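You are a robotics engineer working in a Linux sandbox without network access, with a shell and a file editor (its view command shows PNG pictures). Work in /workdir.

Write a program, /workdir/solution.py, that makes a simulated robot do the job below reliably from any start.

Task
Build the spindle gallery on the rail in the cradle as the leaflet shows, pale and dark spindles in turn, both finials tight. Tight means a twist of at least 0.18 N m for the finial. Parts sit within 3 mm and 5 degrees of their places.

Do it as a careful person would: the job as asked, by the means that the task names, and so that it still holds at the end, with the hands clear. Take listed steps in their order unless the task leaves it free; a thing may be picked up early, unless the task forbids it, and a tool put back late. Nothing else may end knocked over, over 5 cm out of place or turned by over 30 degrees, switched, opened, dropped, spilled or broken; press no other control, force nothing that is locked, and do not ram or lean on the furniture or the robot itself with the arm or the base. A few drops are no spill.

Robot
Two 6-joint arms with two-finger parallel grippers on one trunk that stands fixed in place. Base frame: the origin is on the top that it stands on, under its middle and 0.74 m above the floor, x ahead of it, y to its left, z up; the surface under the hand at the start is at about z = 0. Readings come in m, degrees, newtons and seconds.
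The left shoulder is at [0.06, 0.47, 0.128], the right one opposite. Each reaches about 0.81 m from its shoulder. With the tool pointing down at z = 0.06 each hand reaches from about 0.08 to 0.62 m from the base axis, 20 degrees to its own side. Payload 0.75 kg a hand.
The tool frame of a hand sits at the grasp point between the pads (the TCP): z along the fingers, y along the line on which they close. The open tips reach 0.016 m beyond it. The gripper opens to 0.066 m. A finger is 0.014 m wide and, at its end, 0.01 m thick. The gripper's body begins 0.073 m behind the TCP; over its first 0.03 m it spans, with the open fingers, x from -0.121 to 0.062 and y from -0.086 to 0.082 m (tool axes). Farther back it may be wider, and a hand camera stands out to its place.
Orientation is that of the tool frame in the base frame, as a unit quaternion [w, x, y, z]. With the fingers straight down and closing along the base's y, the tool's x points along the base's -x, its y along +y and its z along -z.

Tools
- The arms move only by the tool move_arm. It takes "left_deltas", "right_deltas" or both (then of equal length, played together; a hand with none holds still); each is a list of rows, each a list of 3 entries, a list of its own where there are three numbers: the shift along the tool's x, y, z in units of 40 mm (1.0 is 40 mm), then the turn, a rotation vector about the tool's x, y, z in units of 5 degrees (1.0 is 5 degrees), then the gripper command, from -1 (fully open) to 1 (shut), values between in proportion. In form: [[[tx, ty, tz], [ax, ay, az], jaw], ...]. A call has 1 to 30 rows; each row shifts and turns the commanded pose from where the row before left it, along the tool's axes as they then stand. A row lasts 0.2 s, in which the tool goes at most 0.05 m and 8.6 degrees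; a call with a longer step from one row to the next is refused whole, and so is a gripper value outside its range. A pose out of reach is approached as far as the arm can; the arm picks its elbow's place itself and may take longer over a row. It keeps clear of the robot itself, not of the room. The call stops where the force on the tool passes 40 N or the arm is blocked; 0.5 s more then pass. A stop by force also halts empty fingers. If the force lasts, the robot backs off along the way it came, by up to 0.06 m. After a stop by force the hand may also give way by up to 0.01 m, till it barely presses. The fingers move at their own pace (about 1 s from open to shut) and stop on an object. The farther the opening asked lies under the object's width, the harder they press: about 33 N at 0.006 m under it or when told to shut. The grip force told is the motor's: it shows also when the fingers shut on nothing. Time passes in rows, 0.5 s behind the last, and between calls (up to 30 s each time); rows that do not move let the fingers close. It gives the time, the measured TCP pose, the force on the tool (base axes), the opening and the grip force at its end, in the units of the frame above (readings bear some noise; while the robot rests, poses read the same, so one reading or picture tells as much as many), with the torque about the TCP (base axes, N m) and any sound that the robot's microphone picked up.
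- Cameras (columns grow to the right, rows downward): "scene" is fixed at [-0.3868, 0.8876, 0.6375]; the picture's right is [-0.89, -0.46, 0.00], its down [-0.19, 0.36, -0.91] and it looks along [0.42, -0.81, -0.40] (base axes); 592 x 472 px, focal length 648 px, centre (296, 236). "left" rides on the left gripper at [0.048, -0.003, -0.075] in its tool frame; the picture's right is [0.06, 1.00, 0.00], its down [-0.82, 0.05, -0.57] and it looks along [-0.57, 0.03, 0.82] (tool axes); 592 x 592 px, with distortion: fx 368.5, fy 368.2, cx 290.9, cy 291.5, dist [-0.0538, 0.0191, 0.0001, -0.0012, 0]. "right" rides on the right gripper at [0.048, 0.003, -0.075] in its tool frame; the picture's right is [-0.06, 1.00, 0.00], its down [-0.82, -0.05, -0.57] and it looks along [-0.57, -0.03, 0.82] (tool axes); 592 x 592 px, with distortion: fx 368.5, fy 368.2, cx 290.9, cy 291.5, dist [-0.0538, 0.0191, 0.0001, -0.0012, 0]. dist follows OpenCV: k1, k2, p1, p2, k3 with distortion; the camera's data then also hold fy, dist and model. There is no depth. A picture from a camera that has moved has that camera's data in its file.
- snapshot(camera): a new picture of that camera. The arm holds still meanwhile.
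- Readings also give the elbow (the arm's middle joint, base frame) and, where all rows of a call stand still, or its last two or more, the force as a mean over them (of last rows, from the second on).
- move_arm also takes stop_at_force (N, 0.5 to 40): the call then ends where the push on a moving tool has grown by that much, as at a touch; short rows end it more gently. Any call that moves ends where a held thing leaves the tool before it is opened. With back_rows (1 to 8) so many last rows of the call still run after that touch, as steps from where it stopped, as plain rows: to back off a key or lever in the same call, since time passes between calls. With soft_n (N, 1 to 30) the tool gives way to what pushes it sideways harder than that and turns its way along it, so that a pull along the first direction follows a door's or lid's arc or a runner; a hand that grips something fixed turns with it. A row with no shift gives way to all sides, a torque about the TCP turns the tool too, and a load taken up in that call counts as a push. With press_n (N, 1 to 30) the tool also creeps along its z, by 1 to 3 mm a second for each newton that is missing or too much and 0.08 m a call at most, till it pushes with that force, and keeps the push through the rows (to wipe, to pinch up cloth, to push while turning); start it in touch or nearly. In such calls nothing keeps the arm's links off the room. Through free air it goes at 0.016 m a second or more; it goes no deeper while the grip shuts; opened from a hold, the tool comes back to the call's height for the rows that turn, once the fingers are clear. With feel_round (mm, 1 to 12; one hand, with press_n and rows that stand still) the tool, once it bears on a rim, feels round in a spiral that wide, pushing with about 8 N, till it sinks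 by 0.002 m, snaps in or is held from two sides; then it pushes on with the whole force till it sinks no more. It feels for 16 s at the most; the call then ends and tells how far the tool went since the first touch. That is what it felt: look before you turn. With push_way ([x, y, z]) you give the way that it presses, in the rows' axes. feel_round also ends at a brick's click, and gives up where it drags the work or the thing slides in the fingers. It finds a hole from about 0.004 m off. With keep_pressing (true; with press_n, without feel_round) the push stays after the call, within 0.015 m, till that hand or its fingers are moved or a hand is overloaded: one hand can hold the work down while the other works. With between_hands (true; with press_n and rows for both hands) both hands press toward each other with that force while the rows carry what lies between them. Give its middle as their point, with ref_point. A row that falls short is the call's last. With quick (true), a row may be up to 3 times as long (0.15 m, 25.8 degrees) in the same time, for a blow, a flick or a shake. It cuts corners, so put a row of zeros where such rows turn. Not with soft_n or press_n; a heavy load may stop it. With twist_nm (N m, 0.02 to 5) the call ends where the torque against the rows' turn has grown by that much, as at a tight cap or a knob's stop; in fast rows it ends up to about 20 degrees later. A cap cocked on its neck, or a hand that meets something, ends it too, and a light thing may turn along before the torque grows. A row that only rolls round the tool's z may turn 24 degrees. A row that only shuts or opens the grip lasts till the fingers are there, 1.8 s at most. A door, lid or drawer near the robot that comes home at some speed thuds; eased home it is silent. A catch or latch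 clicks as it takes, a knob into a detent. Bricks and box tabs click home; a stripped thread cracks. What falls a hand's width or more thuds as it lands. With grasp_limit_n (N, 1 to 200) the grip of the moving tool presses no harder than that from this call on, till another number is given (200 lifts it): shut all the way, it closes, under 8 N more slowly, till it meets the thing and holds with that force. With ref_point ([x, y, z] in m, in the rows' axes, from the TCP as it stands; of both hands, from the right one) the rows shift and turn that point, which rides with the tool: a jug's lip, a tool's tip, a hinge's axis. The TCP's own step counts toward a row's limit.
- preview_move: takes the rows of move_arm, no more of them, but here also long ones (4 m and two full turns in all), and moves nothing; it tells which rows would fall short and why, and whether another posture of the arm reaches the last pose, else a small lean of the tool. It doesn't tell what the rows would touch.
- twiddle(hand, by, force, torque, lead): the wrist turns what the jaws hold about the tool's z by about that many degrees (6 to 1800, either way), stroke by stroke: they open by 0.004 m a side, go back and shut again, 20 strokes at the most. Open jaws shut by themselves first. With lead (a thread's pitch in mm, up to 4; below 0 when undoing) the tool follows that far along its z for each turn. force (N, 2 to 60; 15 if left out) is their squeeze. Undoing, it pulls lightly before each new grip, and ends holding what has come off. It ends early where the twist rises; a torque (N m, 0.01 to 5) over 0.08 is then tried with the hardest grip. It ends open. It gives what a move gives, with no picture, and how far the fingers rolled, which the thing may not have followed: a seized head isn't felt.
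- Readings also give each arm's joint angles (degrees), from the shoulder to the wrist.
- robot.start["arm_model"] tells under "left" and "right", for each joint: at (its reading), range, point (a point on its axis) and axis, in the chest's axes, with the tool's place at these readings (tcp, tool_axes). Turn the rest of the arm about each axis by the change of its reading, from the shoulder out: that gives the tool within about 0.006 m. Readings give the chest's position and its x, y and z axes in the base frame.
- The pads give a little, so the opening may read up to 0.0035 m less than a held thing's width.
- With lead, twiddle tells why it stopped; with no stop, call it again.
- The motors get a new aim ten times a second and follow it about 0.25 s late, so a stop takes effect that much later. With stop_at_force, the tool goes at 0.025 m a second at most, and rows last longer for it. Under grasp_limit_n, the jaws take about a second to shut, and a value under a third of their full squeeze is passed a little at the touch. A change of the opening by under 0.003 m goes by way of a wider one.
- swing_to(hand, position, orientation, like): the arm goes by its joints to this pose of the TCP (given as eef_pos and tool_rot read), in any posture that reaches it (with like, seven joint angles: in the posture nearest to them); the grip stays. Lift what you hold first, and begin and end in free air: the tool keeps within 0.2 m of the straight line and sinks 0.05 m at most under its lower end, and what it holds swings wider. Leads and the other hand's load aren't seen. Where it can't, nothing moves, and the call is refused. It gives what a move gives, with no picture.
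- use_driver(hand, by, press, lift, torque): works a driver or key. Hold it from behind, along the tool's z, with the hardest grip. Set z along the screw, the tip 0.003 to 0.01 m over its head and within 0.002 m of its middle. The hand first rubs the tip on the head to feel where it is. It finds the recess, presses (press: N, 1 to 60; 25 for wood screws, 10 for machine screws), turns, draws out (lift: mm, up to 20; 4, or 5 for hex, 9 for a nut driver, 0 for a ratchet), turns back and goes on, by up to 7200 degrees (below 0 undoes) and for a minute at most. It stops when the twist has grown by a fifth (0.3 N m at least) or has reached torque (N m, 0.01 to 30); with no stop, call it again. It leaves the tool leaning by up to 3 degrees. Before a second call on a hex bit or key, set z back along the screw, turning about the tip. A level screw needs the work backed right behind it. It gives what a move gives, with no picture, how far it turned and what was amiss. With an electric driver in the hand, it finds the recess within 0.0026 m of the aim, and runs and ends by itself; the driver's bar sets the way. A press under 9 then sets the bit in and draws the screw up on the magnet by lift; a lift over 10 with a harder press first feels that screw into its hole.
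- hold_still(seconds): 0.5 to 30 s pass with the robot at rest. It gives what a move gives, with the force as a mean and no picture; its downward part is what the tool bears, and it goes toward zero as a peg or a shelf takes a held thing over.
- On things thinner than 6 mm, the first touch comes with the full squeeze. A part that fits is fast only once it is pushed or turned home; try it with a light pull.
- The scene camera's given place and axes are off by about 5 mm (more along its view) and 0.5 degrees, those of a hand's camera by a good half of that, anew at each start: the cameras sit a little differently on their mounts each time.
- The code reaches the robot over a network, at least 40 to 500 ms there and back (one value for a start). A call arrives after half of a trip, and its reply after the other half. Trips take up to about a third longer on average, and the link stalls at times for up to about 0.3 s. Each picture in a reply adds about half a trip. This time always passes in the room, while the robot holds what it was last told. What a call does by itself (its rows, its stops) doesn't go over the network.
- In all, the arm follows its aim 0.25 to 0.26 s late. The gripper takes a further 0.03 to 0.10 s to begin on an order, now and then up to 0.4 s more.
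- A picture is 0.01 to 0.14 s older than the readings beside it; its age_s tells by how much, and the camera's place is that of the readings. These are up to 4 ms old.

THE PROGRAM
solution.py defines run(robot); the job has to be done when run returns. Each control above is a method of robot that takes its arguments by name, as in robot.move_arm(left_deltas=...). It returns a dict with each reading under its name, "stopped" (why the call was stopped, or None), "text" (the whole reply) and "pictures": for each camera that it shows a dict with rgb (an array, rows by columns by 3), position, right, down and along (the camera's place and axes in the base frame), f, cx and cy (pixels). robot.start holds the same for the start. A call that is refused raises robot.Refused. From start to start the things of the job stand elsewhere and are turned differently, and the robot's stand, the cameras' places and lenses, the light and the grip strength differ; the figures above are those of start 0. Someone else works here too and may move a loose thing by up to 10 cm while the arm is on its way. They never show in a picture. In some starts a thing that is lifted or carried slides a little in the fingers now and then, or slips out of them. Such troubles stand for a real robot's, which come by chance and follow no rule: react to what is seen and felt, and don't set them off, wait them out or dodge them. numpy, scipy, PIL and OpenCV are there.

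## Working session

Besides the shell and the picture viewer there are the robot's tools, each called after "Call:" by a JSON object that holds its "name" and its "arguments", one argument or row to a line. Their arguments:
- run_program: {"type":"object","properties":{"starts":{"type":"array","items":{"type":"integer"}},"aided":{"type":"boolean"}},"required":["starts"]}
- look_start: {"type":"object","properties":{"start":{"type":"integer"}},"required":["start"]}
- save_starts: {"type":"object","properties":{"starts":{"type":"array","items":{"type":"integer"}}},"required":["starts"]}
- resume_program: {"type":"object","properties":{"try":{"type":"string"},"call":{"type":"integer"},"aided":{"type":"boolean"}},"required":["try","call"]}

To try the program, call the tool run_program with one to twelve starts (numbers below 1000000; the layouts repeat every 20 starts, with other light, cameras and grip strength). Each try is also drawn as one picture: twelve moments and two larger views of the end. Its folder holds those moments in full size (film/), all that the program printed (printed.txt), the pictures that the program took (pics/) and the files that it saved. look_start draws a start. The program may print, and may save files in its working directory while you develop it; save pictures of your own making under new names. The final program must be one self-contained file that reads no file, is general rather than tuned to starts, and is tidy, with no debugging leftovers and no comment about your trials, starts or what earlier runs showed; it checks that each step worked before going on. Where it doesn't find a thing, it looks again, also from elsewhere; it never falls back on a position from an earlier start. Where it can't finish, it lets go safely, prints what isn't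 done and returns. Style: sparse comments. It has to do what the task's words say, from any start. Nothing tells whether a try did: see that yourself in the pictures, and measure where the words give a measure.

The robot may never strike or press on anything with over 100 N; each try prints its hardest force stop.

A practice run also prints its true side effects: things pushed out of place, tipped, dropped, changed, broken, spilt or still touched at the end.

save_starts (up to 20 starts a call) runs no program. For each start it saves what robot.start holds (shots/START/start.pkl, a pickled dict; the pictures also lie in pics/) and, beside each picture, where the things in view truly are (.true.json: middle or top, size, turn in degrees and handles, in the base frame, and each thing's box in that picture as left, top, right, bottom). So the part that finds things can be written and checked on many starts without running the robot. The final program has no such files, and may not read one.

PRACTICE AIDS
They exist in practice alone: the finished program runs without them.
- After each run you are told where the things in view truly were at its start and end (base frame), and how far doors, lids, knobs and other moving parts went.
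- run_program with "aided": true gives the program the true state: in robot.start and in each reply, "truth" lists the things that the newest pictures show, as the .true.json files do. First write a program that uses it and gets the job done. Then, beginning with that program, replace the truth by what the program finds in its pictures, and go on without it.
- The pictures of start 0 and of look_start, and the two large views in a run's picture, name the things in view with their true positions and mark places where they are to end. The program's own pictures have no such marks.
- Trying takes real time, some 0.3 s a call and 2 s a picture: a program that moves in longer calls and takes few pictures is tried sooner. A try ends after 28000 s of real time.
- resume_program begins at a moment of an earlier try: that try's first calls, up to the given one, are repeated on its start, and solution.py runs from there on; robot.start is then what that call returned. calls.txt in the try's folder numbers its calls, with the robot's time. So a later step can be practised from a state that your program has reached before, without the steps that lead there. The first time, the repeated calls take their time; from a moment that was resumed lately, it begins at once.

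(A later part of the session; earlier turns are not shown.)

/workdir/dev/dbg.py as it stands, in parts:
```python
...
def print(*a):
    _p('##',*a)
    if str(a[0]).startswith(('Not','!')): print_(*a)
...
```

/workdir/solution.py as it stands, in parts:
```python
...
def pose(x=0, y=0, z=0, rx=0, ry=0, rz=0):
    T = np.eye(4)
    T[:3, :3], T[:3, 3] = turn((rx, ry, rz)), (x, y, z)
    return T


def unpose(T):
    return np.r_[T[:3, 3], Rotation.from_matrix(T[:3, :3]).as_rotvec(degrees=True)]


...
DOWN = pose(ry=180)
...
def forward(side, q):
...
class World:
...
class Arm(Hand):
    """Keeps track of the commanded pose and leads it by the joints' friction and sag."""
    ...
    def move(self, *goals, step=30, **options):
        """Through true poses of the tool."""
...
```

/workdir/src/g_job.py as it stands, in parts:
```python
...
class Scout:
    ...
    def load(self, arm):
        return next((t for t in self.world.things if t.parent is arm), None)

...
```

View /tmp/a.png

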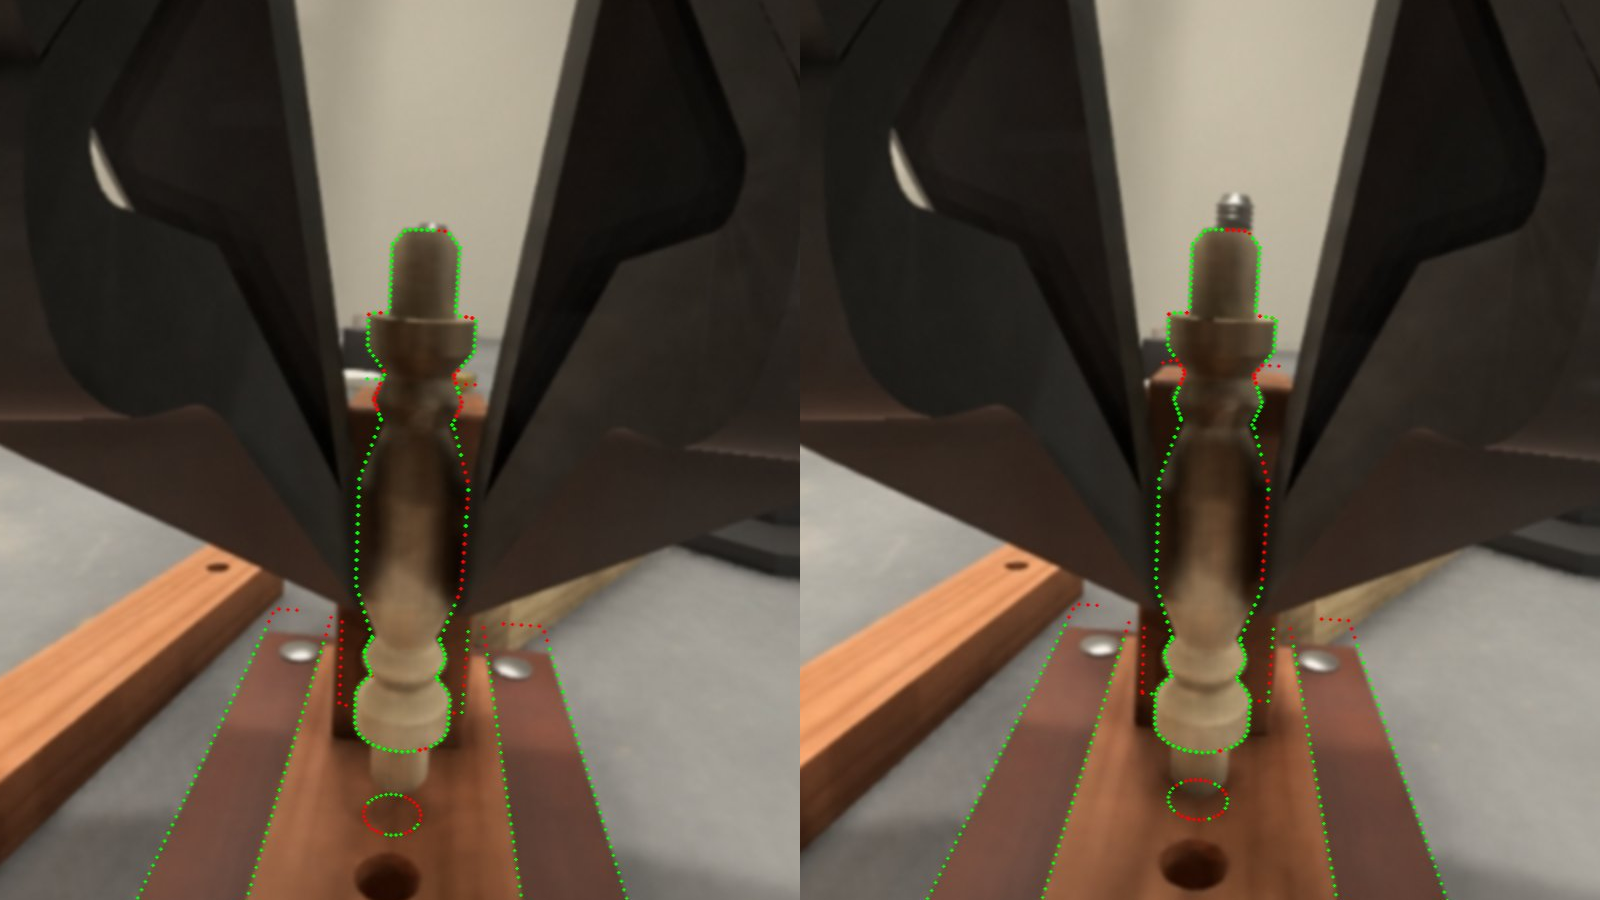

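```bash
cd /workdir/runs/013_start40 && sed -n 1,48p dbg.txt | grep -v send | cut -c1-200
```

```text
look 1 right t 8.3 at [  78.4 -250.7  303.2] w 66.4
look 2 right t 11.6 at [ 269.  -339.8  301.1] w 66.4
look 3 right t 13.9 at [ 278.8 -160.   298.9] w 66.4
look 4 right t 15.8 at [ 169.9 -137.3  300.7] w 66.4
look 5 left t 23.3 at [ 80.9 246.7 299.6] w 66.1
look 6 left t 26.3 at [272.  339.9 300.1] w 66.1
look 7 left t 28.4 at [280.3 159.4 300.1] w 66.1
look 8 left t 30.0 at [171.2 137.6 301.2] w 66.1
   fit 4 rail  0.98 594 step [-5.79  4.23  1.98 -1.78 -0.99 -2.34] sd [0.27 0.33 0.74 0.6  0.39 0.14]
locate rail True [234.3 -89.1  -0. ] 86.0
   fit 4 rail  0.98 591 step [-0.01 -0.2   0.22 -0.06 -0.02  0.02] sd [0.24 0.26 0.56 0.43 0.29 0.1 ]
   fit 3 rail  0.93 543 step [ 9.44 -2.1   0.97  0.04 -0.14  0.  ] sd [0.21 0.18 0.55 0.39 0.22 0.06]
   fit 8 rail  0.8 357 step [-15.67 -26.68 -10.11  -1.87   0.3    0.76] sd [0.97 0.58 1.67 0.55 0.39 0.16]
   fit 2 rail  0.93 300 step [ 0.11 -1.93 -1.15  0.09  0.14 -0.01] sd [0.37 0.28 0.87 0.44 0.23 0.12]
   fit 1 rail  1.0 254 step [-0.78 -1.28 -0.07 -0.07  0.01 -0.08] sd [0.36 0.58 1.04 0.26 0.23 0.13]
   fit 7 rail  0.32 286 step [-0.46 -6.06  1.03 -0.18  0.06  0.76] sd [0.47 0.41 1.92 0.5  0.35 0.19]
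   fit 4 rail  0.98 591 step [ 0.36  1.27  0.27  0.01 -0.05  0.08] sd [0.27 0.24 0.64 0.26 0.18 0.09]
   fit 3 rail  0.93 543 step [ 0.28  0.1   0.32  0.04 -0.01 -0.03] sd [0.2  0.14 0.51 0.28 0.16 0.06]
   fit 8 rail  0.8 358 step [-0.1   0.16 -2.66  0.08 -0.29  0.01] sd [0.88 0.5  1.45 0.43 0.31 0.14]
   fit 2 rail  0.92 300 step [-0.49 -0.58 -0.78  0.06  0.12 -0.03] sd [0.35 0.24 0.81 0.33 0.18 0.12]
   fit 1 rail  1.0 255 step [ 0.29 -0.73  0.14 -0.05 -0.07 -0.06] sd [0.34 0.54 0.97 0.21 0.2  0.12]
   fit 7 rail  0.32 287 step [-0.68 -6.53  1.82 -0.19  0.15  0.74] sd [0.45 0.38 1.82 0.43 0.33 0.18]
locate leaflet True [ 417.5 -100.     0. ] -92.0
   fit 4 post rack  0.96 202 step [-1.73 -3.6  -0.77 -0.18  0.36  1.68] sd [0.37 0.51 1.07 0.29 0.26 0.23]
locate post rack True [ 192.1 -357.    -0. ] 53.7
   fit 8 spindle rack  0.66 122 step [ 1.46 -3.48 12.58 -0.16 -0.2   2.56] sd [0.19 0.28 0.76 0.5  0.68 0.18]
locate spindle rack True [205.8 203.7   0.1] -65.8
   fit 3 top rail  1.0 239 step [-1.37 -0.15  1.73 -0.19 -0.26  0.92] sd [0.42 0.2  0.72 0.31 0.34 0.1 ]
locate top rail True [ 321.2 -179.6    8. ] 76.9
   fit 1 finial  1.0 45 step [-1.53  0.09 -0.19 -0.04 -0.01  1.48] sd [0.21 0.17 1.64 0.53 0.41 6.43]
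locate finial True [  53.4 -257.2   18. ] 1.5
   fit 1 finial  0.96 49 step [  3.21   1.39  -1.63  -0.2    0.05 -11.17] sd [0.49 1.1  2.24 0.49 0.4  8.53]
locate finial True [ 123.6 -102.1   18. ] -11.2
look 9 left t 45.8 at [186.4 204.1 254.4] w 66.1
   fit 9 spindle rack  1.0 107 step [ 3.02 -3.64 -1.42  0.22  0.65  0.24] sd [0.12 0.18 0.54 0.46 0.56 0.1 ]
```

```bash
cd /workdir/runs/013_start47 && n=$(grep -n "^## post" dbg.txt | sed -n 1p | cut -d: -f1); sed -n "$((n+62)),$((n+170))p" dbg.txt | grep -v "fit\|^look" | cut -c1-150; cat > /tmp/m.py <<'E'
import sys,numpy as np
np.set_printoptions(suppress=True,linewidth=200,precision=2)
n=0
for l in open(sys.argv[1]):
    r=eval(l)
    if r[0]=='look': n+=1;continue
    if int(sys.argv[2])<=n<=int(sys.argv[3]):
        side,c0,q0,cs,k,q1,ok,o,sl=r;c0,q0,c1,q1=map(np.array,(c0,q0,cs[-1],q1))
        print(n,k,'dcmd',c1-c0,'dq',q1-q0,'cmd-q',c1-q1,'slack',np.array(sl).round(1),'G' if o else '')
E
python /tmp/m.py moves.txt 15 32
```

```text
##   hover [[0.7, 1.7, 22.2]]
   send r 1  -> [297.5  87.6  99.8] F [-5.7, -10.1, -2.3] w 20.8 
##   hover [[0.2, 0.1, 19.3]]
   send r 19 {'stop_at_force': 14} -> [299.   91.3  92.8] F [0.7, 1.7, 2.1] w 20.8 stopped in row 13 (right hand): the force on the tool changed by as
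##   pushed [[3.3, -1.2, 12.4]]
## ! retry post [[3.3, -1.2, 12.4]]
   send r 3  -> [298.5  92.8 129.5] F [0.2, 0.5, -3.7] w 20.8 
   send r 4  -> [298.5  91.3 115.2] F [0.6, 1.7, 1.2] w 20.8 
##   hover [[3.8, -1.5, 35.3]]
   send r 2  -> [297.6  90.  102.2] F [0.5, 1.9, 2.1] w 20.8 
##   hover [[1.4, 0.7, 21.7]]
   send r 21 {'stop_at_force': 14} -> [298.5  93.   92.2] F [-1.7, -4.4, -0.6] w 20.9 stopped in row 19 (right hand): the force on the tool changed by
## ! shifted 29 post held 0.9 [-0.9  0.1  0.5  0.3  3.9 -0. ]
##   pushed [[1.5, -0.3, 12.9]]
## ! retry post [[1.5, -0.3, 12.9]]
   send r 3  -> [298.3  94.2 129.1] F [0.1, -0.2, -4.1] w 20.9 
   send r 4  -> [299.3  88.6 120.5] F [4.8, 10.4, 0.7] w 20.8 
##   hover [[1.6, -2.4, 42.4]]
   send r 3  -> [298.2  86.8  94.5] F [0.8, 0.5, 2.9] w 20.8 
##   hover [[-1.9, 0.2, 15.2]]
   send r 16 {'stop_at_force': 14} -> [298.1  90.2  90.9] F [-1.8, -1.7, 0.9] w 20.8 stopped in row 13 (right hand): the force on the tool changed by 
## ! shifted 33 post held 0.95 [-0.7 -0.   0.4 -0.1  3.8 -0.1]
##   pushed [[-0.4, 0.0, 12.9]]
## ! retry post [[-0.4, 0.0, 12.9]]
   send r 3  -> [298.7  90.9 128.3] F [0.5, 0.4, -4.1] w 20.8 
   send r 4  -> [297.4  89.6 111.8] F [0.2, 3.6, 1.8] w 20.8 
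##   hover [[1.8, 0.1, 34.0]]
   send r 2  -> [297.   89.5 103.3] F [0.1, 1.2, 2.7] w 20.8 
##   hover [[1.6, 0.4, 25.3]]
   send r 1  -> [297.3  88.6  96.9] F [0.1, 0.7, 2.9] w 20.8 
##   hover [[-0.1, 0.3, 18.8]]
   send r 1  -> [295.8  88.1  93. ] F [4.2, 6.6, 0.8] w 20.8 
##   hover [[-0.8, 2.2, 15.1]]
   send r 1  -> [296.4  89.1 103.4] F [1.5, 1.0, -3.8] w 20.8 
##   hover [[1.3, 0.6, 26.7]]
   send r 25 {'stop_at_force': 14} -> [296.   93.5  94. ] F [-2.4, -3.6, -0.5] w 20.8 stopped in row 25 (right hand): the force on the tool changed by
##   pushed [[7.6, 1.6, 16.7]]
## ! retry post [[7.6, 1.6, 16.7]]
   send r 3  -> [296.5  95.5 127.5] F [0.0, -0.8, -3.8] w 20.8 
## ! shifted 41 post held 0.89 [-0.8  0.  -2.9 -0.   2.9 -0. ]
   send r 3  -> [299.6  89.9 114.3] F [1.4, 2.8, 1.8] w 20.8 
##   hover [[1.1, -2.8, 33.7]]
   send r 2  -> [299.1  88.7 101.7] F [-1.9, -2.2, 1.0] w 20.8 
15 22 dcmd [ 16.12  71.36 -86.79   7.65  16.68 -20.84] dq [ 15.81  69.94 -86.78   7.44  16.78 -20.75] cmd-q [ 0.11  0.27 -1.06  0.42  0.31 -0.36] slack [ 1.  1.  1.  1. -1. -1.] 
16 1 dcmd [-0.71  0.53 -1.45  0.26 -0.86 -0.51] dq [-0.39  0.65 -0.58  0.25 -0.94 -0.76] cmd-q [-0.18 -0.15 -1.4   0.23  0.1   0.01] slack [-1.  1. -1.  1. -1. -1.] 
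17 1 dcmd [-0.05  0.45 -0.2   0.12 -0.07  0.4 ] dq [-0.03  0.4  -0.27  0.03 -0.12  0.08] cmd-q [-0.14 -0.3  -0.66  0.22 -0.24  0.25] slack [-1.  1. -1.  1. -1.  1.] 
18 1 dcmd [ 0.11  0.17 -0.11 -0.15  0.78  0.08] dq [-0.01  0.43 -0.44 -0.04  0.38  0.2 ] cmd-q [ 0.   -0.4  -0.69 -0.04  0.3   0.19] slack [-0.3  1.  -1.  -0.4  1.   1. ] 
19 18 dcmd [-0.1   0.63  3.88  0.78 -4.37 -1.26] dq [-0.1   0.34  0.33  0.41 -0.31 -0.22] cmd-q [-0.02 -0.02  2.88  0.32 -3.92 -0.94] slack [0. 0. 0. 0. 0. 0.] G
20 3 dcmd [-0.04 -3.94 -3.27 -0.29  3.25  0.79] dq [ 0.04 -1.55 -4.11 -0.41  4.55  0.63] cmd-q [-0.04 -2.23  0.59  0.04 -1.15  0.24] slack [ 0. -1. -1. -1.  1.  1.] 
21 4 dcmd [ 0.28  2.74  2.92  0.03 -2.89 -0.79] dq [ 0.04 -0.    3.04 -0.32 -3.14 -0.36] cmd-q [ 0.22  0.55  0.44  0.3  -0.81 -0.22] slack [ 1.   1.   1.  -0.7 -1.  -1. ] 
22 2 dcmd [ 0.05  0.99  1.02  0.64 -1.24 -0.21] dq [ 0.3   0.52  1.25  0.21 -1.41 -0.03] cmd-q [-0.07  0.34 -0.51  0.33  0.11 -0.39] slack [ 1.  1.  1.  1. -1. -1.] 
23 1 dcmd [-0.44  0.44 -1.08 -0.23  0.7  -0.11] dq [-0.22  0.78 -1.02  0.04  0.92 -0.06] cmd-q [-0.08 -0.37 -0.29 -0.23 -0.37 -0.21] slack [-1.   1.  -1.  -0.9  1.  -1. ] 
24 19 dcmd [ 0.31  0.86  3.61  0.45 -4.19 -0.73] dq [-0.05  0.52  0.64  0.45 -1.95 -0.56] cmd-q [ 0.21  0.05  2.36 -0.12 -2.18 -0.4 ] slack [0. 0. 0. 0. 0. 0.] G
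25 3 dcmd [-0.02 -3.81 -3.59 -0.37  3.43  1.03] dq [ 0.09 -1.82 -3.43 -0.41  3.66  1.11] cmd-q [-0.09 -2.03 -0.11 -0.01 -0.19 -0.18] slack [-0. -1. -1. -1.  1.  1.] 
26 4 dcmd [-0.09  2.54  3.31  0.73 -2.74 -1.04] dq [ 0.01 -0.01  2.83  0.24 -2.67 -0.68] cmd-q [-0.15  0.66  0.22  0.4  -0.17 -0.49] slack [-0.6  1.   1.   1.  -1.  -1. ] 
27 2 dcmd [-0.2   0.8   1.53  0.63 -1.34 -0.82] dq [-0.16  0.84  0.77  0.65 -0.45 -1.17] cmd-q [-0.12 -0.27  0.68  0.08 -1.12  0.15] slack [-1.  1.  1.  1. -1. -1.] 
28 21 dcmd [ 0.07  0.9   3.25  0.53 -4.2  -0.86] dq [-0.09 -0.1   2.5   0.94 -3.98 -0.49] cmd-q [ 0.01  0.83  0.73 -0.41 -0.63 -0.43] slack [0. 0. 0. 0. 0. 0.] G
29 3 dcmd [-0.03 -3.93 -3.26 -0.46  3.26  1.03] dq [ 0.05 -1.91 -3.33 -0.43  3.69  1.03] cmd-q [-0.05 -2.07  0.08 -0.08 -0.41 -0.02] slack [ 0. -1. -1. -1.  1.  1.] 
30 4 dcmd [-0.67 -2.26  7.06  2.38 -5.99 -3.23] dq [-0.57 -2.15  6.09  1.87 -5.44 -2.96] cmd-q [-0.13 -1.99  0.73  0.34 -0.73 -0.3 ] slack [-1. -1.  1.  1. -1. -1.] 
31 3 dcmd [ 0.12  4.51  1.34  0.37 -1.16 -0.48] dq [-0.1   1.73  1.68  0.78 -1.65 -0.95] cmd-q [ 0.07 -0.42 -0.41 -0.29  0.17  0.25] slack [-0.4  1.   1.   1.  -1.  -1. ] 
32 16 dcmd [ 0.26  0.97  2.41  0.66 -3.39 -1.16] dq [ 0.07 -0.03  1.15  0.87 -2.49 -0.62] cmd-q [ 0.19  0.81  0.8  -0.29 -0.83 -0.53] slack [0. 0. 0. 0. 0. 0.] G
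```

```bash
cd /workdir && python - <<'E'
import cv2,numpy as np
a=[cv2.imread(f'runs/013_start47/v{n:03d}.jpg') for n in (19,20,33)]
cv2.imwrite('/tmp/a.png',np.hstack([x[400:1100,330:870] for x in a]))
E
```

```text
(no output)
```

View /tmp/a.png

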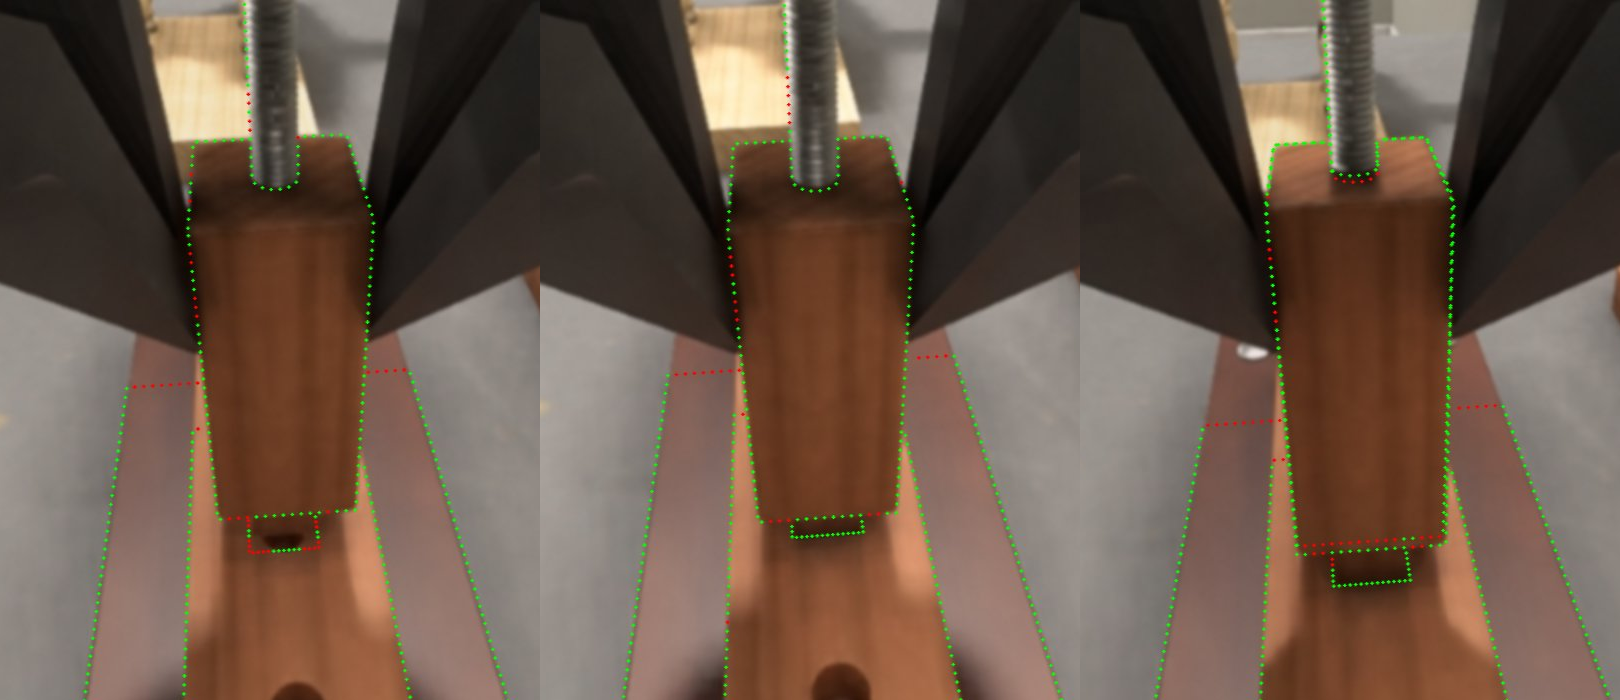

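```bash
cd /workdir/runs/013_start46 && grep -v "send\|^look" dbg.txt | sed -n 1,30p | cut -c1-150; n=$(grep -n "missed" dbg.txt | sed -n 1p | cut -d: -f1); sed -n "$((n-16)),$((n))p" dbg.txt | cut -c1-150; echo; cd ../013_start42;  n=$(grep -n "other arm" dbg.txt | sed -n 1p | cut -d: -f1); sed -n "$((n-12)),$((n+14))p" dbg.txt | cut -c1-170; grep "^## p" dbg.txt
```

```text
   fit 4 rail  0.91 572 step [-0.38  1.14 -0.19 -1.38  0.76 -2.62] sd [0.28 0.24 0.76 0.52 0.39 0.09]
locate rail True [190.6 -41.5  -0. ] -90.8
   fit 4 rail  0.91 575 step [-0.    0.01  0.04 -0.04  0.06  0.  ] sd [0.23 0.18 0.56 0.37 0.29 0.07]
   fit 8 rail  0.94 485 step [ -8.97 -21.75   0.36  -2.92   0.51  -0.94] sd [0.39 0.27 0.8  0.5  0.36 0.11]
   fit 1 rail  0.98 414 step [ 2.61  1.32 -2.28 -0.13 -0.16  0.01] sd [0.46 0.43 0.9  0.34 0.28 0.15]
   fit 5 rail  0.99 297 step [ 3.46 -5.23 -1.08 -0.04 -0.26 -0.24] sd [0.53 0.53 1.02 0.4  0.34 0.18]
   fit 4 rail  0.93 587 step [-0.08  0.44  0.53  0.07  0.08 -0.02] sd [0.26 0.17 0.64 0.28 0.22 0.07]
   fit 8 rail  0.93 478 step [-0.88  1.09  0.25 -0.08  0.03  0.08] sd [0.35 0.22 0.77 0.33 0.27 0.09]
   fit 1 rail  0.98 412 step [ 0.19 -0.95 -1.07 -0.08 -0.03  0.06] sd [0.44 0.4  0.85 0.27 0.24 0.13]
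   fit 5 rail  0.99 297 step [ 1.45 -2.14 -0.73 -0.08 -0.12 -0.12] sd [0.49 0.49 0.97 0.3  0.28 0.16]
locate leaflet True [372.5 -70.    0. ] -88.0
   fit 4 post rack  0.95 242 step [ 2.99  1.97 -0.87 -0.25 -0.14 -2.02] sd [0.46 0.19 0.83 0.18 0.26 0.15]
locate post rack True [ 186.3 -312.3   -0. ] -86.0
   fit 5 spindle rack  1.0 85 step [-3.2   3.23  0.53 -0.09  0.08 -2.11] sd [0.17 0.18 0.64 0.51 0.56 0.16]
locate spindle rack True [ 83.4 282.8   0. ] 81.9
   fit 3 top rail  0.82 204 step [ 0.73 -1.49  1.17  0.04 -0.22 -2.08] sd [0.3  0.12 0.58 0.33 0.25 0.06]
locate top rail True [296.8 -85.8   8. ] 73.9
   fit 2 finial  0.95 56 step [ 2.7  -5.94 -0.76 -0.09  0.05  0.53] sd [0.35 0.63 1.65 0.43 0.48 7.16]
locate finial True [ 285.7 -467.9   18. ] 0.5
locate finial False
   fit 9 rail  0.89 536 step [0.49 1.55 0.99 0.09 0.11 0.05] sd [0.18 0.18 0.52 0.29 0.18 0.07]
locate finial False
   fit 10 rail  0.81 537 step [-0.98  1.26 -0.68  0.06  0.1   0.  ] sd [0.22 0.19 0.55 0.33 0.17 0.07]
locate finial False
   fit 11 rail  0.96 599 step [-0.84 -0.09  0.39  0.01  0.12 -0.04] sd [0.27 0.17 0.61 0.23 0.17 0.07]
locate finial False
locate finial False
   fit 13 rail  0.95 456 step [ 0.07 -0.49  0.14 -0.16 -0.03  0.03] sd [0.34 0.21 0.79 0.26 0.19 0.09]
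locate finial False
locate finial False
   send l 4  -> [ 63.6 344.7 106.7] F [0.0, -0.1, 2.6] w 30.4 
look 72 left t 337.6 at [ 64.  344.9 106.7] w 30.4
   fit 72 spindle rack  0.99 506 step [-0.16  0.07  0.05  0.01  0.    0.02] sd [0.09 0.1  0.17 0.1  0.09 0.08]
   send l 3  -> [ 64.2 346.2 106.4] F [0.2, -0.9, 1.6] w 30.4 
look 73 left t 339.6 at [ 63.8 346.1 106.6] w 30.4
   fit 73 spindle rack  0.99 501 step [-0.07  0.18  0.09  0.02  0.   -0.  ] sd [0.09 0.1  0.16 0.09 0.08 0.08]
   send l 4  -> [ 63.7 347.5 105.8] F [-0.2, -2.8, 2.6] w 30.4 
look 74 left t 341.7 at [ 63.5 347.5 105.7] w 30.4
   fit 74 spindle rack  0.99 496 step [-0.06 -0.09 -0.06  0.02 -0.02  0.02] sd [0.09 0.1  0.17 0.09 0.08 0.09]
   send l 3  -> [ 63.7 348.8 106.2] F [-0.1, -1.7, 1.2] w 30.4 
look 75 left t 343.7 at [ 63.5 348.6 106.2] w 30.4
   fit 75 spindle rack  0.99 492 step [ 0.17 -0.02 -0.06  0.01 -0.01 -0.02] sd [0.09 0.09 0.17 0.09 0.08 0.09]
   send l 4  -> [ 63.4 350.3 105.9] F [-0.1, -1.6, 2.2] w 30.4 
look 76 left t 345.7 at [ 63.3 350.3 105.9] w 30.4
   fit 76 spindle rack  0.99 484 step [ 0.17  0.01 -0.01  0.   -0.01 -0.02] sd [0.09 0.1  0.16 0.09 0.08 0.09]
   send l 1  -> [ 63.3 350.4 105.6] F [-1.1, -2.7, 1.9] w 0.0 
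## ! Trouble: the fingers missed the pale

   fit 45 spindle rack  0.85 482 step [0.03 0.22 0.2  0.04 0.04 0.04] sd [0.1  0.12 0.11 0.07 0.09 0.09]
   send l 1  -> [268.2 281.1  55.9] F [3.0, 1.3, 4.6] w 12.8 
   send l 3  -> [268.2 281.5  71.6] F [0.1, -0.3, -5.4] w 12.8 
   send l 3  -> [267.7 281.8 105.1] F [0.7, -0.2, -4.2] w 12.8 
look 46 left t 190.3 at [267.5 282.1 106.6] w 12.8
   fit 46 pale held 0.61 128 step [-0.59 -0.02 -0.44 -0.16  1.41  0.  ] sd [0.51 0.1  0.08 0.2  1.29 0.14] local [  0.02  -0.02 -11.39  -0.26  36.32  -0.12]
   fit 46 pale held 0.62 128 step [-0.76  0.01 -0.42 -0.1   1.69  0.02] sd [0.53 0.1  0.08 0.19 1.33 0.51] local [ -0.11   0.01 -11.28  -0.2   36.6   -0.12]
   send l 25  -> [319.2   8.7 158.5] F [-2.8, 6.5, -1.0] w 12.8 
look 47 left t 195.3 at [319.1   8.5 158.8] w 12.8
   fit 47 pale held 0.61 176 step [ 0.63  0.05 -0.1   0.13 -1.11 -0.  ] sd [0.29 0.05 0.1  0.09 0.6  0.15] local [  0.46   0.03 -11.83  -0.15  35.21  -0.15]
   fit 47 pale held 0.59 176 step [ 1.11  0.07 -0.27  0.09 -0.53  0.  ] sd [0.45 0.05 0.13 0.1  0.91 0.51] local [  0.76   0.05 -12.26  -0.18  35.79  -0.14]
   fit 47 rail  0.83 331 step [-0.59  2.24  0.17  0.01 -0.15  0.02] sd [0.35 0.15 0.46 0.17 0.14 0.13]
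## ! Trouble: stopped in row 19 (left hand): the force on the tool passed its limit at 40 N (the readings are from after the stop) (hand on the other arm); the commanded 
   send l 5  -> [338.6 -48.8 138.5] F [1.1, 2.0, -0.2] w 12.8 
   send l 8  -> [ 343.9 -117.    47.1] F [2.6, -6.4, 13.4] w 13.7 
look 48 left t 204.3 at [ 342.9 -116.3   44.5] w 13.7
   fit 48 pale held 0.26 186 step [-0.13  0.01 -0.01  0.09 -0.17  0.  ] sd [0.32 0.06 0.18 0.14 0.67 0.16] local [  0.47   0.03 -11.83  -0.15  35.21  -0.15]
   fit 48 pale held 0.29 184 step [-1.13  0.04  0.03  0.66 -1.81  0.01] sd [0.6  0.07 0.33 0.2  1.4  0.51] local [  0.47   0.03 -11.83  -0.15  35.21  -0.15]
   fit 48 pale held 0.17 174 step [-1.66  0.05  1.08  0.52 -2.59  0.  ] sd [0.91 0.1  0.48 0.34 2.84 0.51] local [ -3.57   0.01 -17.55  -0.15  35.21  -0.15]
   fit 48 pale held 0.28 193 step [-2.52  0.27  3.38 -1.15  0.16  0.02] sd [0.71 0.09 0.24 0.27 1.87 0.51] local [ 4.5   0.04 -6.11 -0.15 35.21 -0.15]
   fit 48 pale held 0.26 188 step [-1.67  0.01  0.    0.51 -6.89  0.01] sd [0.7  0.08 0.35 0.23 1.84 0.51] local [  0.47   0.03 -11.83  -0.14  44.21  -0.16]
   fit 48 pale held 0.28 162 step [-2.08  0.08 -1.55  0.17 -4.59  0.02] sd [0.51 0.09 0.4  0.24 1.33 0.51] local [  0.47   0.03 -11.83  -0.16  26.21  -0.14]
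   fit 48 pale held 0.29 172 step [-3.45 -0.07  0.36  0.33 -7.62  0.01] sd [0.61 0.08 0.36 0.2  1.27 0.51] local [  5.37   0.01 -15.29  -0.15  35.21  -0.15]
   fit 48 pale held 0.26 167 step [  3.06  -0.    -2.03   0.05 -10.08   0.03] sd [0.67 0.1  0.41 0.24 1.73 0.51] local [-4.44  0.05 -8.37 -0.15 35.21 -0.15]
   fit 48 pale held 0.18 174 step [ 1.16 -0.19  0.32  1.05  0.1  -0.  ] sd [1.06 0.13 0.68 0.41 1.29 0.51] local [ -7.61   0.   -23.27  -0.15  35.21  -0.15]
   fit 48 pale held 0.21 195 step [-1.29  0.07  1.11  0.18 -2.14  0.  ] sd [0.8  0.08 0.31 0.34 3.03 0.51] local [  0.47   0.03 -11.83  -0.13  55.21  -0.18]
   fit 48 pale held 0.31 156 step [-0.82  0.04 -0.59  0.18  1.01  0.  ] sd [0.43 0.07 0.41 0.19 0.91 0.5 ] local [  0.47   0.03 -11.83  -0.17  15.21  -0.12]
## post right 4.6 lean 15 [128.   0.  62.]
## post right 0.4 lean 0 [-128.    0.   62.]
## pale right 12.2 lean 40 [-90.   0.  55.]
## pale left 9.0 lean 35 [-30.   0.  55.]
## pale left 8.9 lean 35 [-30.   0.  55.]
## pale left 8.9 lean 35 [-30.   0.  55.]
## pale left 5.5 lean 20 [30.  0. 55.]
```

View /workdir/runs/013_start42/film.png

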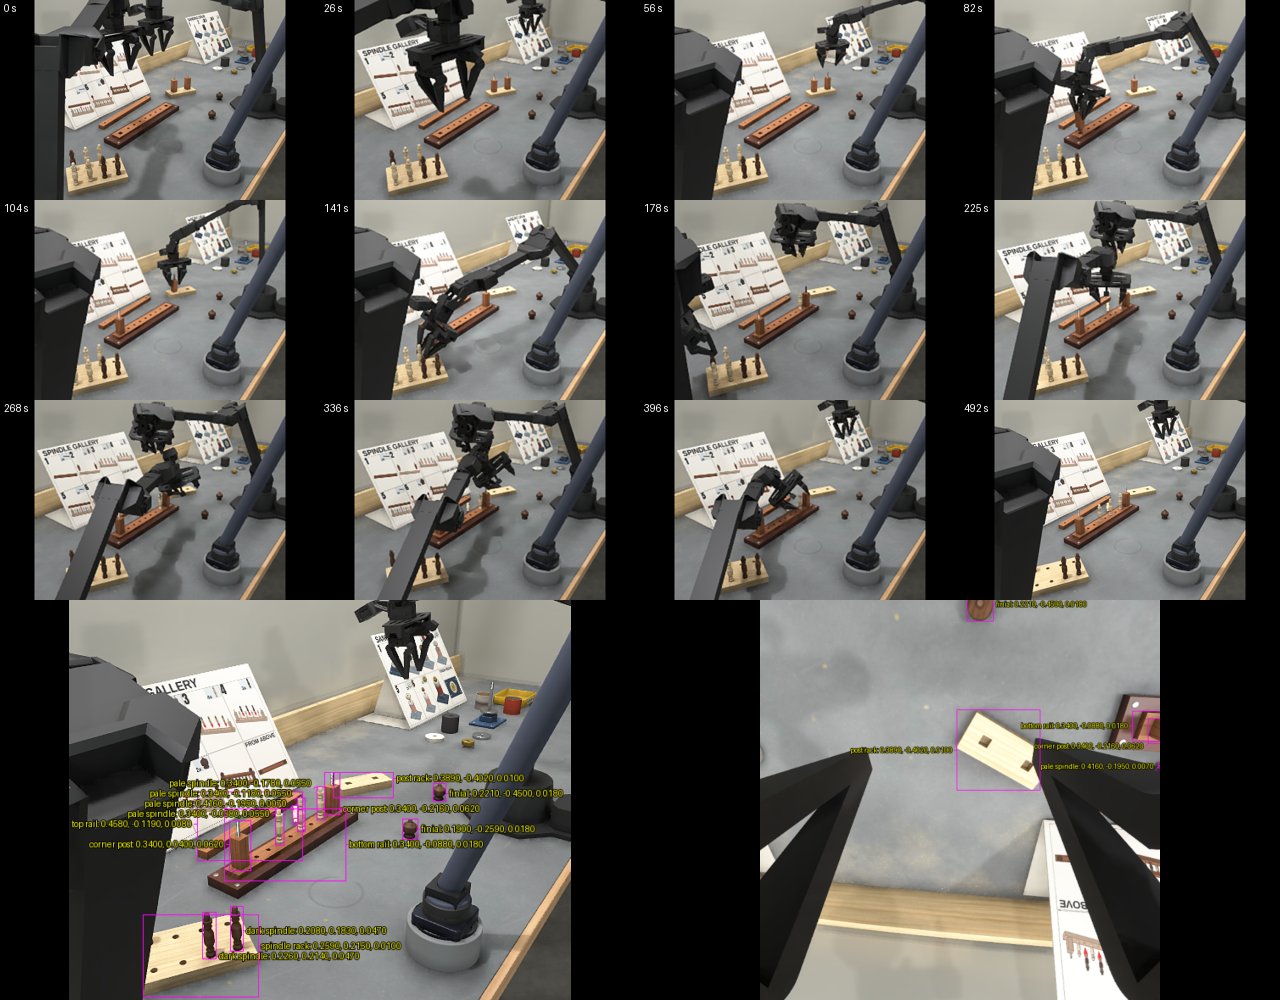

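```bash
cd /workdir/runs/013_start42; ls | grep -v "^st\|^v"; n=$(grep -n "^## pale left" dbg.txt | sed -n 1p | cut -d: -f1); sed -n "$((n-8)),$((n+4))p" dbg.txt | cut -c1-170; python /tmp/m.py moves.txt 39 42; grep -n "'right'" moves.txt | sed -n '/^1[0-9][0-9]:/p' | tail -4 | cut -c1-700; sed -n 108,112p calls.txt | cut -c1-300; cd ../013_start46; grep "^## pale" dbg.txt | head -5; python /tmp/m.py moves.txt 69 72; grep -n "'left'" moves.txt | tail -12 | head -2 | cut -c1-500
```

```text
calls.txt
dbg.txt
film
film.png
moves.txt
pics
printed.txt
solution.py
   fit 40 rail  0.97 267 step [ 0.56 -0.08  0.1  -0.12 -0.05  0.02] sd [0.15 0.11 0.18 0.11 0.11 0.06]
##   pushed [[0.4, -0.1, 0.2]]
   send r 1  -> [ 341.2 -168.7   59.9] F [-2.5, -2.7, 1.2] w 23.6 
   send r 3  -> [ 341.1 -168.1   91.4] F [-0.2, -0.8, -2.6] w 23.6 
look 41 right t 167.3 at [ 341.3 -167.5   92.4] w 23.6
   fit 41 rail  0.92 368 step [-0.52  0.52 -0.23  0.27  0.15 -0.02] sd [0.23 0.17 0.23 0.08 0.11 0.09]
   fit 41 pale  0.92 152 step [ 0.01  0.16  0.08 -0.21  0.15  0.01] sd [0.23 0.04 0.15 0.11 0.32 0.43]
##   confirm pale 0.9210526315789473 [ 0.   0.1  0.1 -0.2  0.1 -0. ]
## pale left 9.0 lean 35 [-30.   0.  55.]
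   send r 27  -> [ 340.5 -166.1  250. ] F [-3.9, -6.7, -3.3] w 23.6 
   send l 20  -> [268.2 279.3 145.1] F [0.3, 0.7, 3.5] w 66.1 
   send l 1 {'grasp_limit_n': 200} -> [267.4 279.2 143.9] F [-0.6, 0.5, 2.2] w 29.9 
look 42 left t 179.2 at [266.8 279.7 144.3] w 29.9
39 15 dcmd [-0.01  1.48  1.21  0.27 -2.44  1.26] dq [ 0.1   1.09  1.21 -0.18 -1.93  1.17] cmd-q [ 0.07  0.41  0.17  0.34 -0.88  0.29] slack [ 1.   1.   1.   0.2 -1.   1. ] G
40 1 dcmd [0. 0. 0. 0. 0. 0.] dq [ 0.03  0.45  0.3   0.31 -0.37  0.27] cmd-q [ 0.05 -0.07 -0.02  0.   -0.52  0.13] slack [ 1.   1.   1.   0.2 -1.   1. ] 
40 3 dcmd [ 0.11 -4.45 -2.72 -0.36  4.55 -2.37] dq [ 0.03 -2.45 -2.19 -0.27  4.02 -2.08] cmd-q [ 0.12 -2.07 -0.55 -0.1   0.01 -0.16] slack [ 0.9 -1.  -1.  -1.   1.  -1. ] 
41 27 dcmd [ -60.45  -53.61   22.91   28.68    1.46 -137.57] dq [  0.68  -4.45 -22.67  -7.01  23.14 -15.86] cmd-q [ -61.03  -51.21   45.22   35.61  -21.78 -121.7 ] slack [-1. -1.  1.  1. -1. -1.] 
41 20 dcmd [-18.67   6.6   30.27 -38.21 -32.48 103.58] dq [-18.51   6.47  29.52 -37.85 -32.69 103.59] cmd-q [ 0.07  0.47 -0.03 -0.23 -0.18  0.3 ] slack [-1.  1.  1. -1. -1.  1.] 
41 1 dcmd [0. 0. 0. 0. 0. 0.] dq [-0.12  0.02  0.21  0.02 -0.17 -0.  ] cmd-q [ 0.05  0.36 -0.21 -0.16 -0.11  0.22] slack [-1.  1.  1. -1. -1.  1.] G
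42 5 dcmd [ 0.64  5.73  5.94 -3.72 -8.79  8.44] dq [ 0.4   5.81  5.82 -3.92 -8.94  8.79] cmd-q [ 0.17  0.29 -0.13  0.04 -0.08 -0.21] slack [ 0.9  1.   1.  -1.  -1.   1. ] 
196:('look', 'right', [56.58, 40.238, 44.066, -38.589, 125.666, 129.395])
197:('right', [55.388, 29.121, 49.316, -22.39, 118.051, 100.126], [56.58, 40.238, 44.066, -38.589, 125.666, 129.395], [[67.618, -8.162, 84.016, -4.367, 107.856, -0.238], [67.911, -9.6, 85.162, -2.859, 107.306, -5.099], [68.158, -10.824, 86.132, -1.554, 106.841, -9.265], [68.369, -11.874, 86.963, -0.416, 106.443, -12.865], [68.555, -12.804, 87.696, 0.603, 106.092, -16.066], [68.727, -13.669, 88.377, 1.562, 105.764, -19.056]], 27, [60.317, 43.687, 47.022, -47.973, 111.443, 82.46], True, {}, [1.0, -1.0, 1.0, 1.0, -1.0, -1.0])
198:('look', 'right', [60.331, 43.608, 47.177, -47.864, 111.304, 82.381])
199:('right', [63.783, 20.086, 63.576, -28.039, 108.961, 41.751], [60.331, 43.608, 47.177, -47.864, 111.304, 82.381], [[72.884, 2.836, 75.852, -21.802, 107.126, 79.74], [75.957, -3.165, 80.574, -15.013, 106.658, 81.015], [78.755, -7.673, 83.918, -9.098, 106.496, 82.609], [81.072, -10.797, 86.205, -4.462, 106.351, 84.242], [82.866, -12.883, 87.757, -1.062, 106.158, 85.665], [84.335, -14.4, 88.916, 1.588, 105.922, 86.907]], 15, [60.317, 43.844, 46.782, -48.289, 111.54, 82.344], True, {}, [1.0, -1.0, 1.0, 1.0, -1.0, 1.0])
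108 183.5 s move_arm
109 183.8 s snapshot
110 185.4 s move_arm
111 185.7 s snapshot
112 187.5 s move_arm
## pale left 9.0 lean 20 [90.  0. 55.]
## pale left 3.6 lean 10 [30.  0. 55.]
## pale left 0.1 lean 0 [-30.   0.  55.]
## pale left 4.3 lean 0 [-90.   0.  55.]
## pale left 5.3 lean 0 [-90.   0.  55.]
69 5 dcmd [  1.31   4.05   9.65  -0.28 -12.57   1.59] dq [ 0.82  1.94  7.37 -0.12 -8.78  1.08] cmd-q [ 0.32  1.85  2.03 -0.26 -3.65  0.2 ] slack [ 1.  1.  1. -1. -1.  1.] 
70 3 dcmd [ 0.1   3.31  4.79 -0.09 -8.14 -0.28] dq [ 0.11  0.16  0.04 -0.09 -0.11  0.04] cmd-q [ 0.02  4.27  5.49 -0.08 -9.62 -0.47] slack [ 0.8  1.   1.  -1.  -1.  -1. ] 
71 4 dcmd [-0.2   3.87  5.05 -0.01 -8.99 -0.17] dq [-0.07  0.11  0.02 -0.03  0.31 -0.14] cmd-q [  0.02   5.88   7.21  -0.12 -13.36  -0.31] slack [ 0.  1.  1. -1. -1. -1.] 
72 3 dcmd [-0.19  1.77  2.84 -0.03 -4.92 -0.14] dq [ 0.15 -0.08  0.09 -0.03  0.25  0.06] cmd-q [ -0.47   4.6    5.64  -0.12 -10.78  -0.65] slack [-1.  1.  1. -1. -1. -1.] 
336:('left', [-87.162, -31.25, 140.415, -2.602, 71.504, 26.721], [-86.851, -33.811, 138.336, -2.835, 75.794, 27.178], [[-87.111, -32.34, 139.603, -2.613, 73.38, 26.871], [-87.281, -30.347, 141.926, -2.57, 69.168, 26.612], [-87.444, -27.913, 144.105, -2.528, 64.658, 26.36], [-87.526, -26.471, 145.166, -2.506, 62.208, 26.233]], 4, [-86.823, -33.693, 138.407, -2.803, 76.105, 27.126], True, {}, [-1.0, 1.0, 1.0, 1.0, -1.0, -1.0])
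337:('look', 'left', [-86.797, -33.78, 138.445, -2.812, 76.181, 27.23])
```

```bash
cd /workdir && python - <<'E'
import pickle
s=pickle.load(open('shots/0/start.pkl','rb'))
m=s['arm_model']
for side in m:
    print(side, type(m[side]))
    d=m[side]
    print({k:(v if k!='joints' else None) for k,v in d.items()} if isinstance(d,dict) else d)
    if isinstance(d,dict) and 'joints' in d:
        for j in d['joints']: print(j)
    break
print(s['text'][:600])
E
grep -n "'right'" runs/013_start42/moves.txt | awk -F: '$1>100 && $1<150' | tail -3 | cut -c1-900; cat runs/013_start42/printed.txt | head -5 | cut -c1-300
```

```text
left <class 'dict'>
{'at': [52.78, 21.86, 0.0, 61.01, 0.02, 97.9, 52.66], 'range': [[-175.0, 175.0], [-104.0, 70.0], [0.0, 0.0], [2.0, 178.0], [-175.0, 175.0], [-105.0, 126.0], [-175.0, 175.0]], 'point': [[0.06, 0.47, -0.048], [0.06, 0.47, 0.0], [0.06, 0.47, 0.0], [0.161, 0.3371, 0.2563], [0.281, 0.179, 0.2812], [0.341, 0.1, 0.2936], [0.3402, 0.1011, 0.1889]], 'axis': [[0.0, 0.0, -1.0], [0.7963, 0.6048, 0.0], [0.0, 0.0, 0.0], [0.7963, 0.6048, 0.0], [-0.6002, 0.7902, -0.1243], [0.7964, 0.6048, -0.0003], [0.0083, -0.0104, 0.9999]], 'slides': [False, False, False, False, False, False, False], 'tcp': [0.3394, 0.1021, 0.0939], 'tool_axes': [[-1.0, 0.0014, 0.0075], [0.0015, 0.9999, 0.0104], [-0.0075, 0.0104, -0.9999]]}
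clock: 0.0
left_eef_pos: [0.3394, 0.1021, 0.2219]
left_tool_rot: [-0.003, 0.001, 1.0, 0.005]
left_ft_force: [-0.6, 1.2, -0.4]
left_ft_torque: [0.01, -0.04, 0.01]
left_width: 0.0662
left_grasp_force: 0.1
left_joint angles: [52.8, 21.9, 0.0, 61.0, 0.0, 97.9, 52.7]
left_elbow: [0.1589, 0.3369, 0.3824]
right_eef_pos: [0.4459, -0.3535, 0.2226]
right_tool_rot: [-0.004, 0.0, 1.0, -0.003]
right_ft_force: [-0.4, -0.4, 0.6]
right_ft_torque: [-0.05, 0.0, 0.02]
right_width: 0.0662
right_grasp_force: 0.1
right_joint angles: [16.9, 8.9, 0.0, 79.7, -0.2, 92.0, 16.8]
right_elbow: [0.1599, -0.4392, 0.4158]
che
! Trouble: stopped in row 19 (left hand): the force on the tool passed its limit at 40 N (the readings are from after the stop) (hand on the other arm); the commanded pose is now the measured one
! shifted 49 pale held 0.22 [  0.   0.   0.  -0. -20.   0.]
! Trouble: stopped in row 7 (left hand): the held thing left the tool; the commanded pose is now the measured one
! Trouble: the spindle rack is not where it was
! Trouble: stopped in row 11 (left hand): the arm was blocked (hand on something outside); the commanded pose is now the measured one
```

```bash
cd /workdir && python - <<'E'
import numpy as np
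np.set_printoptions(suppress=True,linewidth=200,precision=1)
n=0
for l in open('runs/013_start42/moves.txt'):
    r=eval(l)
    if r[0]=='look': n+=1;continue
    if n in(32,33,36,37,38,40,41) and r[0]=='right':
        side,c0,q0,cs,k,q1,ok,o,sl=r
        print(n,k,np.array(q0),'cmd',np.array(cs[-1]),'got',np.array(q1))
E
sed -n 1,3p runs/013_start42/calls.txt; grep -n "^## pale" runs/013_start42/dbg.txt | head -3; grep -n "166.1  250" runs/013_start42/dbg.txt
```

```text
32 5 [70.8 55.4 34.5  2.8 51.7 -0.4] cmd [70.3 56.4 42.4  3.8 42.1 -1.2] got [70.3 56.8 42.2  3.6 42.4 -1.3]
33 2 [70.3 56.7 42.5  3.8 42.3 -1.4] cmd [70.6 57.6 44.7  4.  38.7 -1.1] got [70.5 57.9 44.9  3.7 38.6 -1.2]
36 29 [70.2 55.1 39.9  3.7 45.7 -0.5] cmd [ 58.9  43.6  66.  -26.7 101.8 139.3] got [ 59.1  43.9  65.8 -26.4 102.  139. ]
37 2 [ 59.   44.   65.7 -26.4 102.  138.9] cmd [ 59.7  44.9  66.5 -27.2 100.6 140.3] got [ 59.5  44.8  66.8 -26.9 100.6 140.5]
38 1 [ 59.5  44.8  66.6 -26.9 100.6 140.3] cmd [ 59.6  45.2  66.9 -27.1  99.8 140.6] got [ 59.5  45.3  66.8 -26.9 100.2 140.5]
40 1 [ 59.6  46.4  67.8 -27.1  98.3 141.5] cmd [ 59.6  46.8  68.  -26.8  97.4 141.9] got [ 59.6  46.8  68.1 -26.8  97.9 141.8]
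40 3 [ 59.6  46.8  68.1 -26.8  97.9 141.8] cmd [ 59.7  42.3  65.3 -27.1 102.  139.5] got [ 59.6  44.4  65.9 -27.  102.  139.7]
41 27 [ 59.6  44.4  65.7 -27.  102.1 139.5] cmd [ -0.7 -11.3  88.2   1.6 103.4   2. ] got [ 60.3  39.9  43.  -34.  125.2 123.7]
1 1.0 s move_arm
2 1.9 s move_arm
3 5.8 s move_arm
155:## pale right 12.2 lean 40 [-90.   0.  55.]
204:## pale left 9.0 lean 35 [-30.   0.  55.]
266:## pale left 8.9 lean 35 [-30.   0.  55.]
205:   send r 27  -> [ 340.5 -166.1  250. ] F [-3.9, -6.7, -3.3] w 23.6 
```

```bash
cd /workdir && cp solution.py /tmp/sol_013.py && cat src/[a-z]_*.py > solution.py && cat >> solution.py <<'E'

def run(robot):
    W=World();arm=Arm(robot,W,'left');r=Arm(robot,W,'right')
    arm.move(pose(200,380,250)@DOWN)
    def rows(Ts):
        last=forward('left',arm.command);out=[]
        for T in Ts:
            s=unpose(inv(last)@T);last=T;out.append([(s[:3]/40).tolist(),(s[3:]/5).tolist(),-1])
        return out
    q=np.array([-86.8,-33.8,138.4,-2.8,76.2,27.2]);T=forward('left',q);T[:3,3]=(60,341,60)
    for Ts in ([pose(z=z)@T for z in (120,80,60,50,40,20,0)],[pose(z=100)@T,pose(y=-100)@T],[pose(z=z)@T@pose(rz=90) for z in (100,50,0)]):
        p=robot.preview_move(left_deltas=rows(Ts));print({k:v for k,v in p.items() if k not in('pictures',)})
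    arm.move(pose(z=100)@T)
    try: arm.move(T)
    except Trouble as e: print(e)
    print(arm.reply['text'])
E
```

```text
(no output)
```

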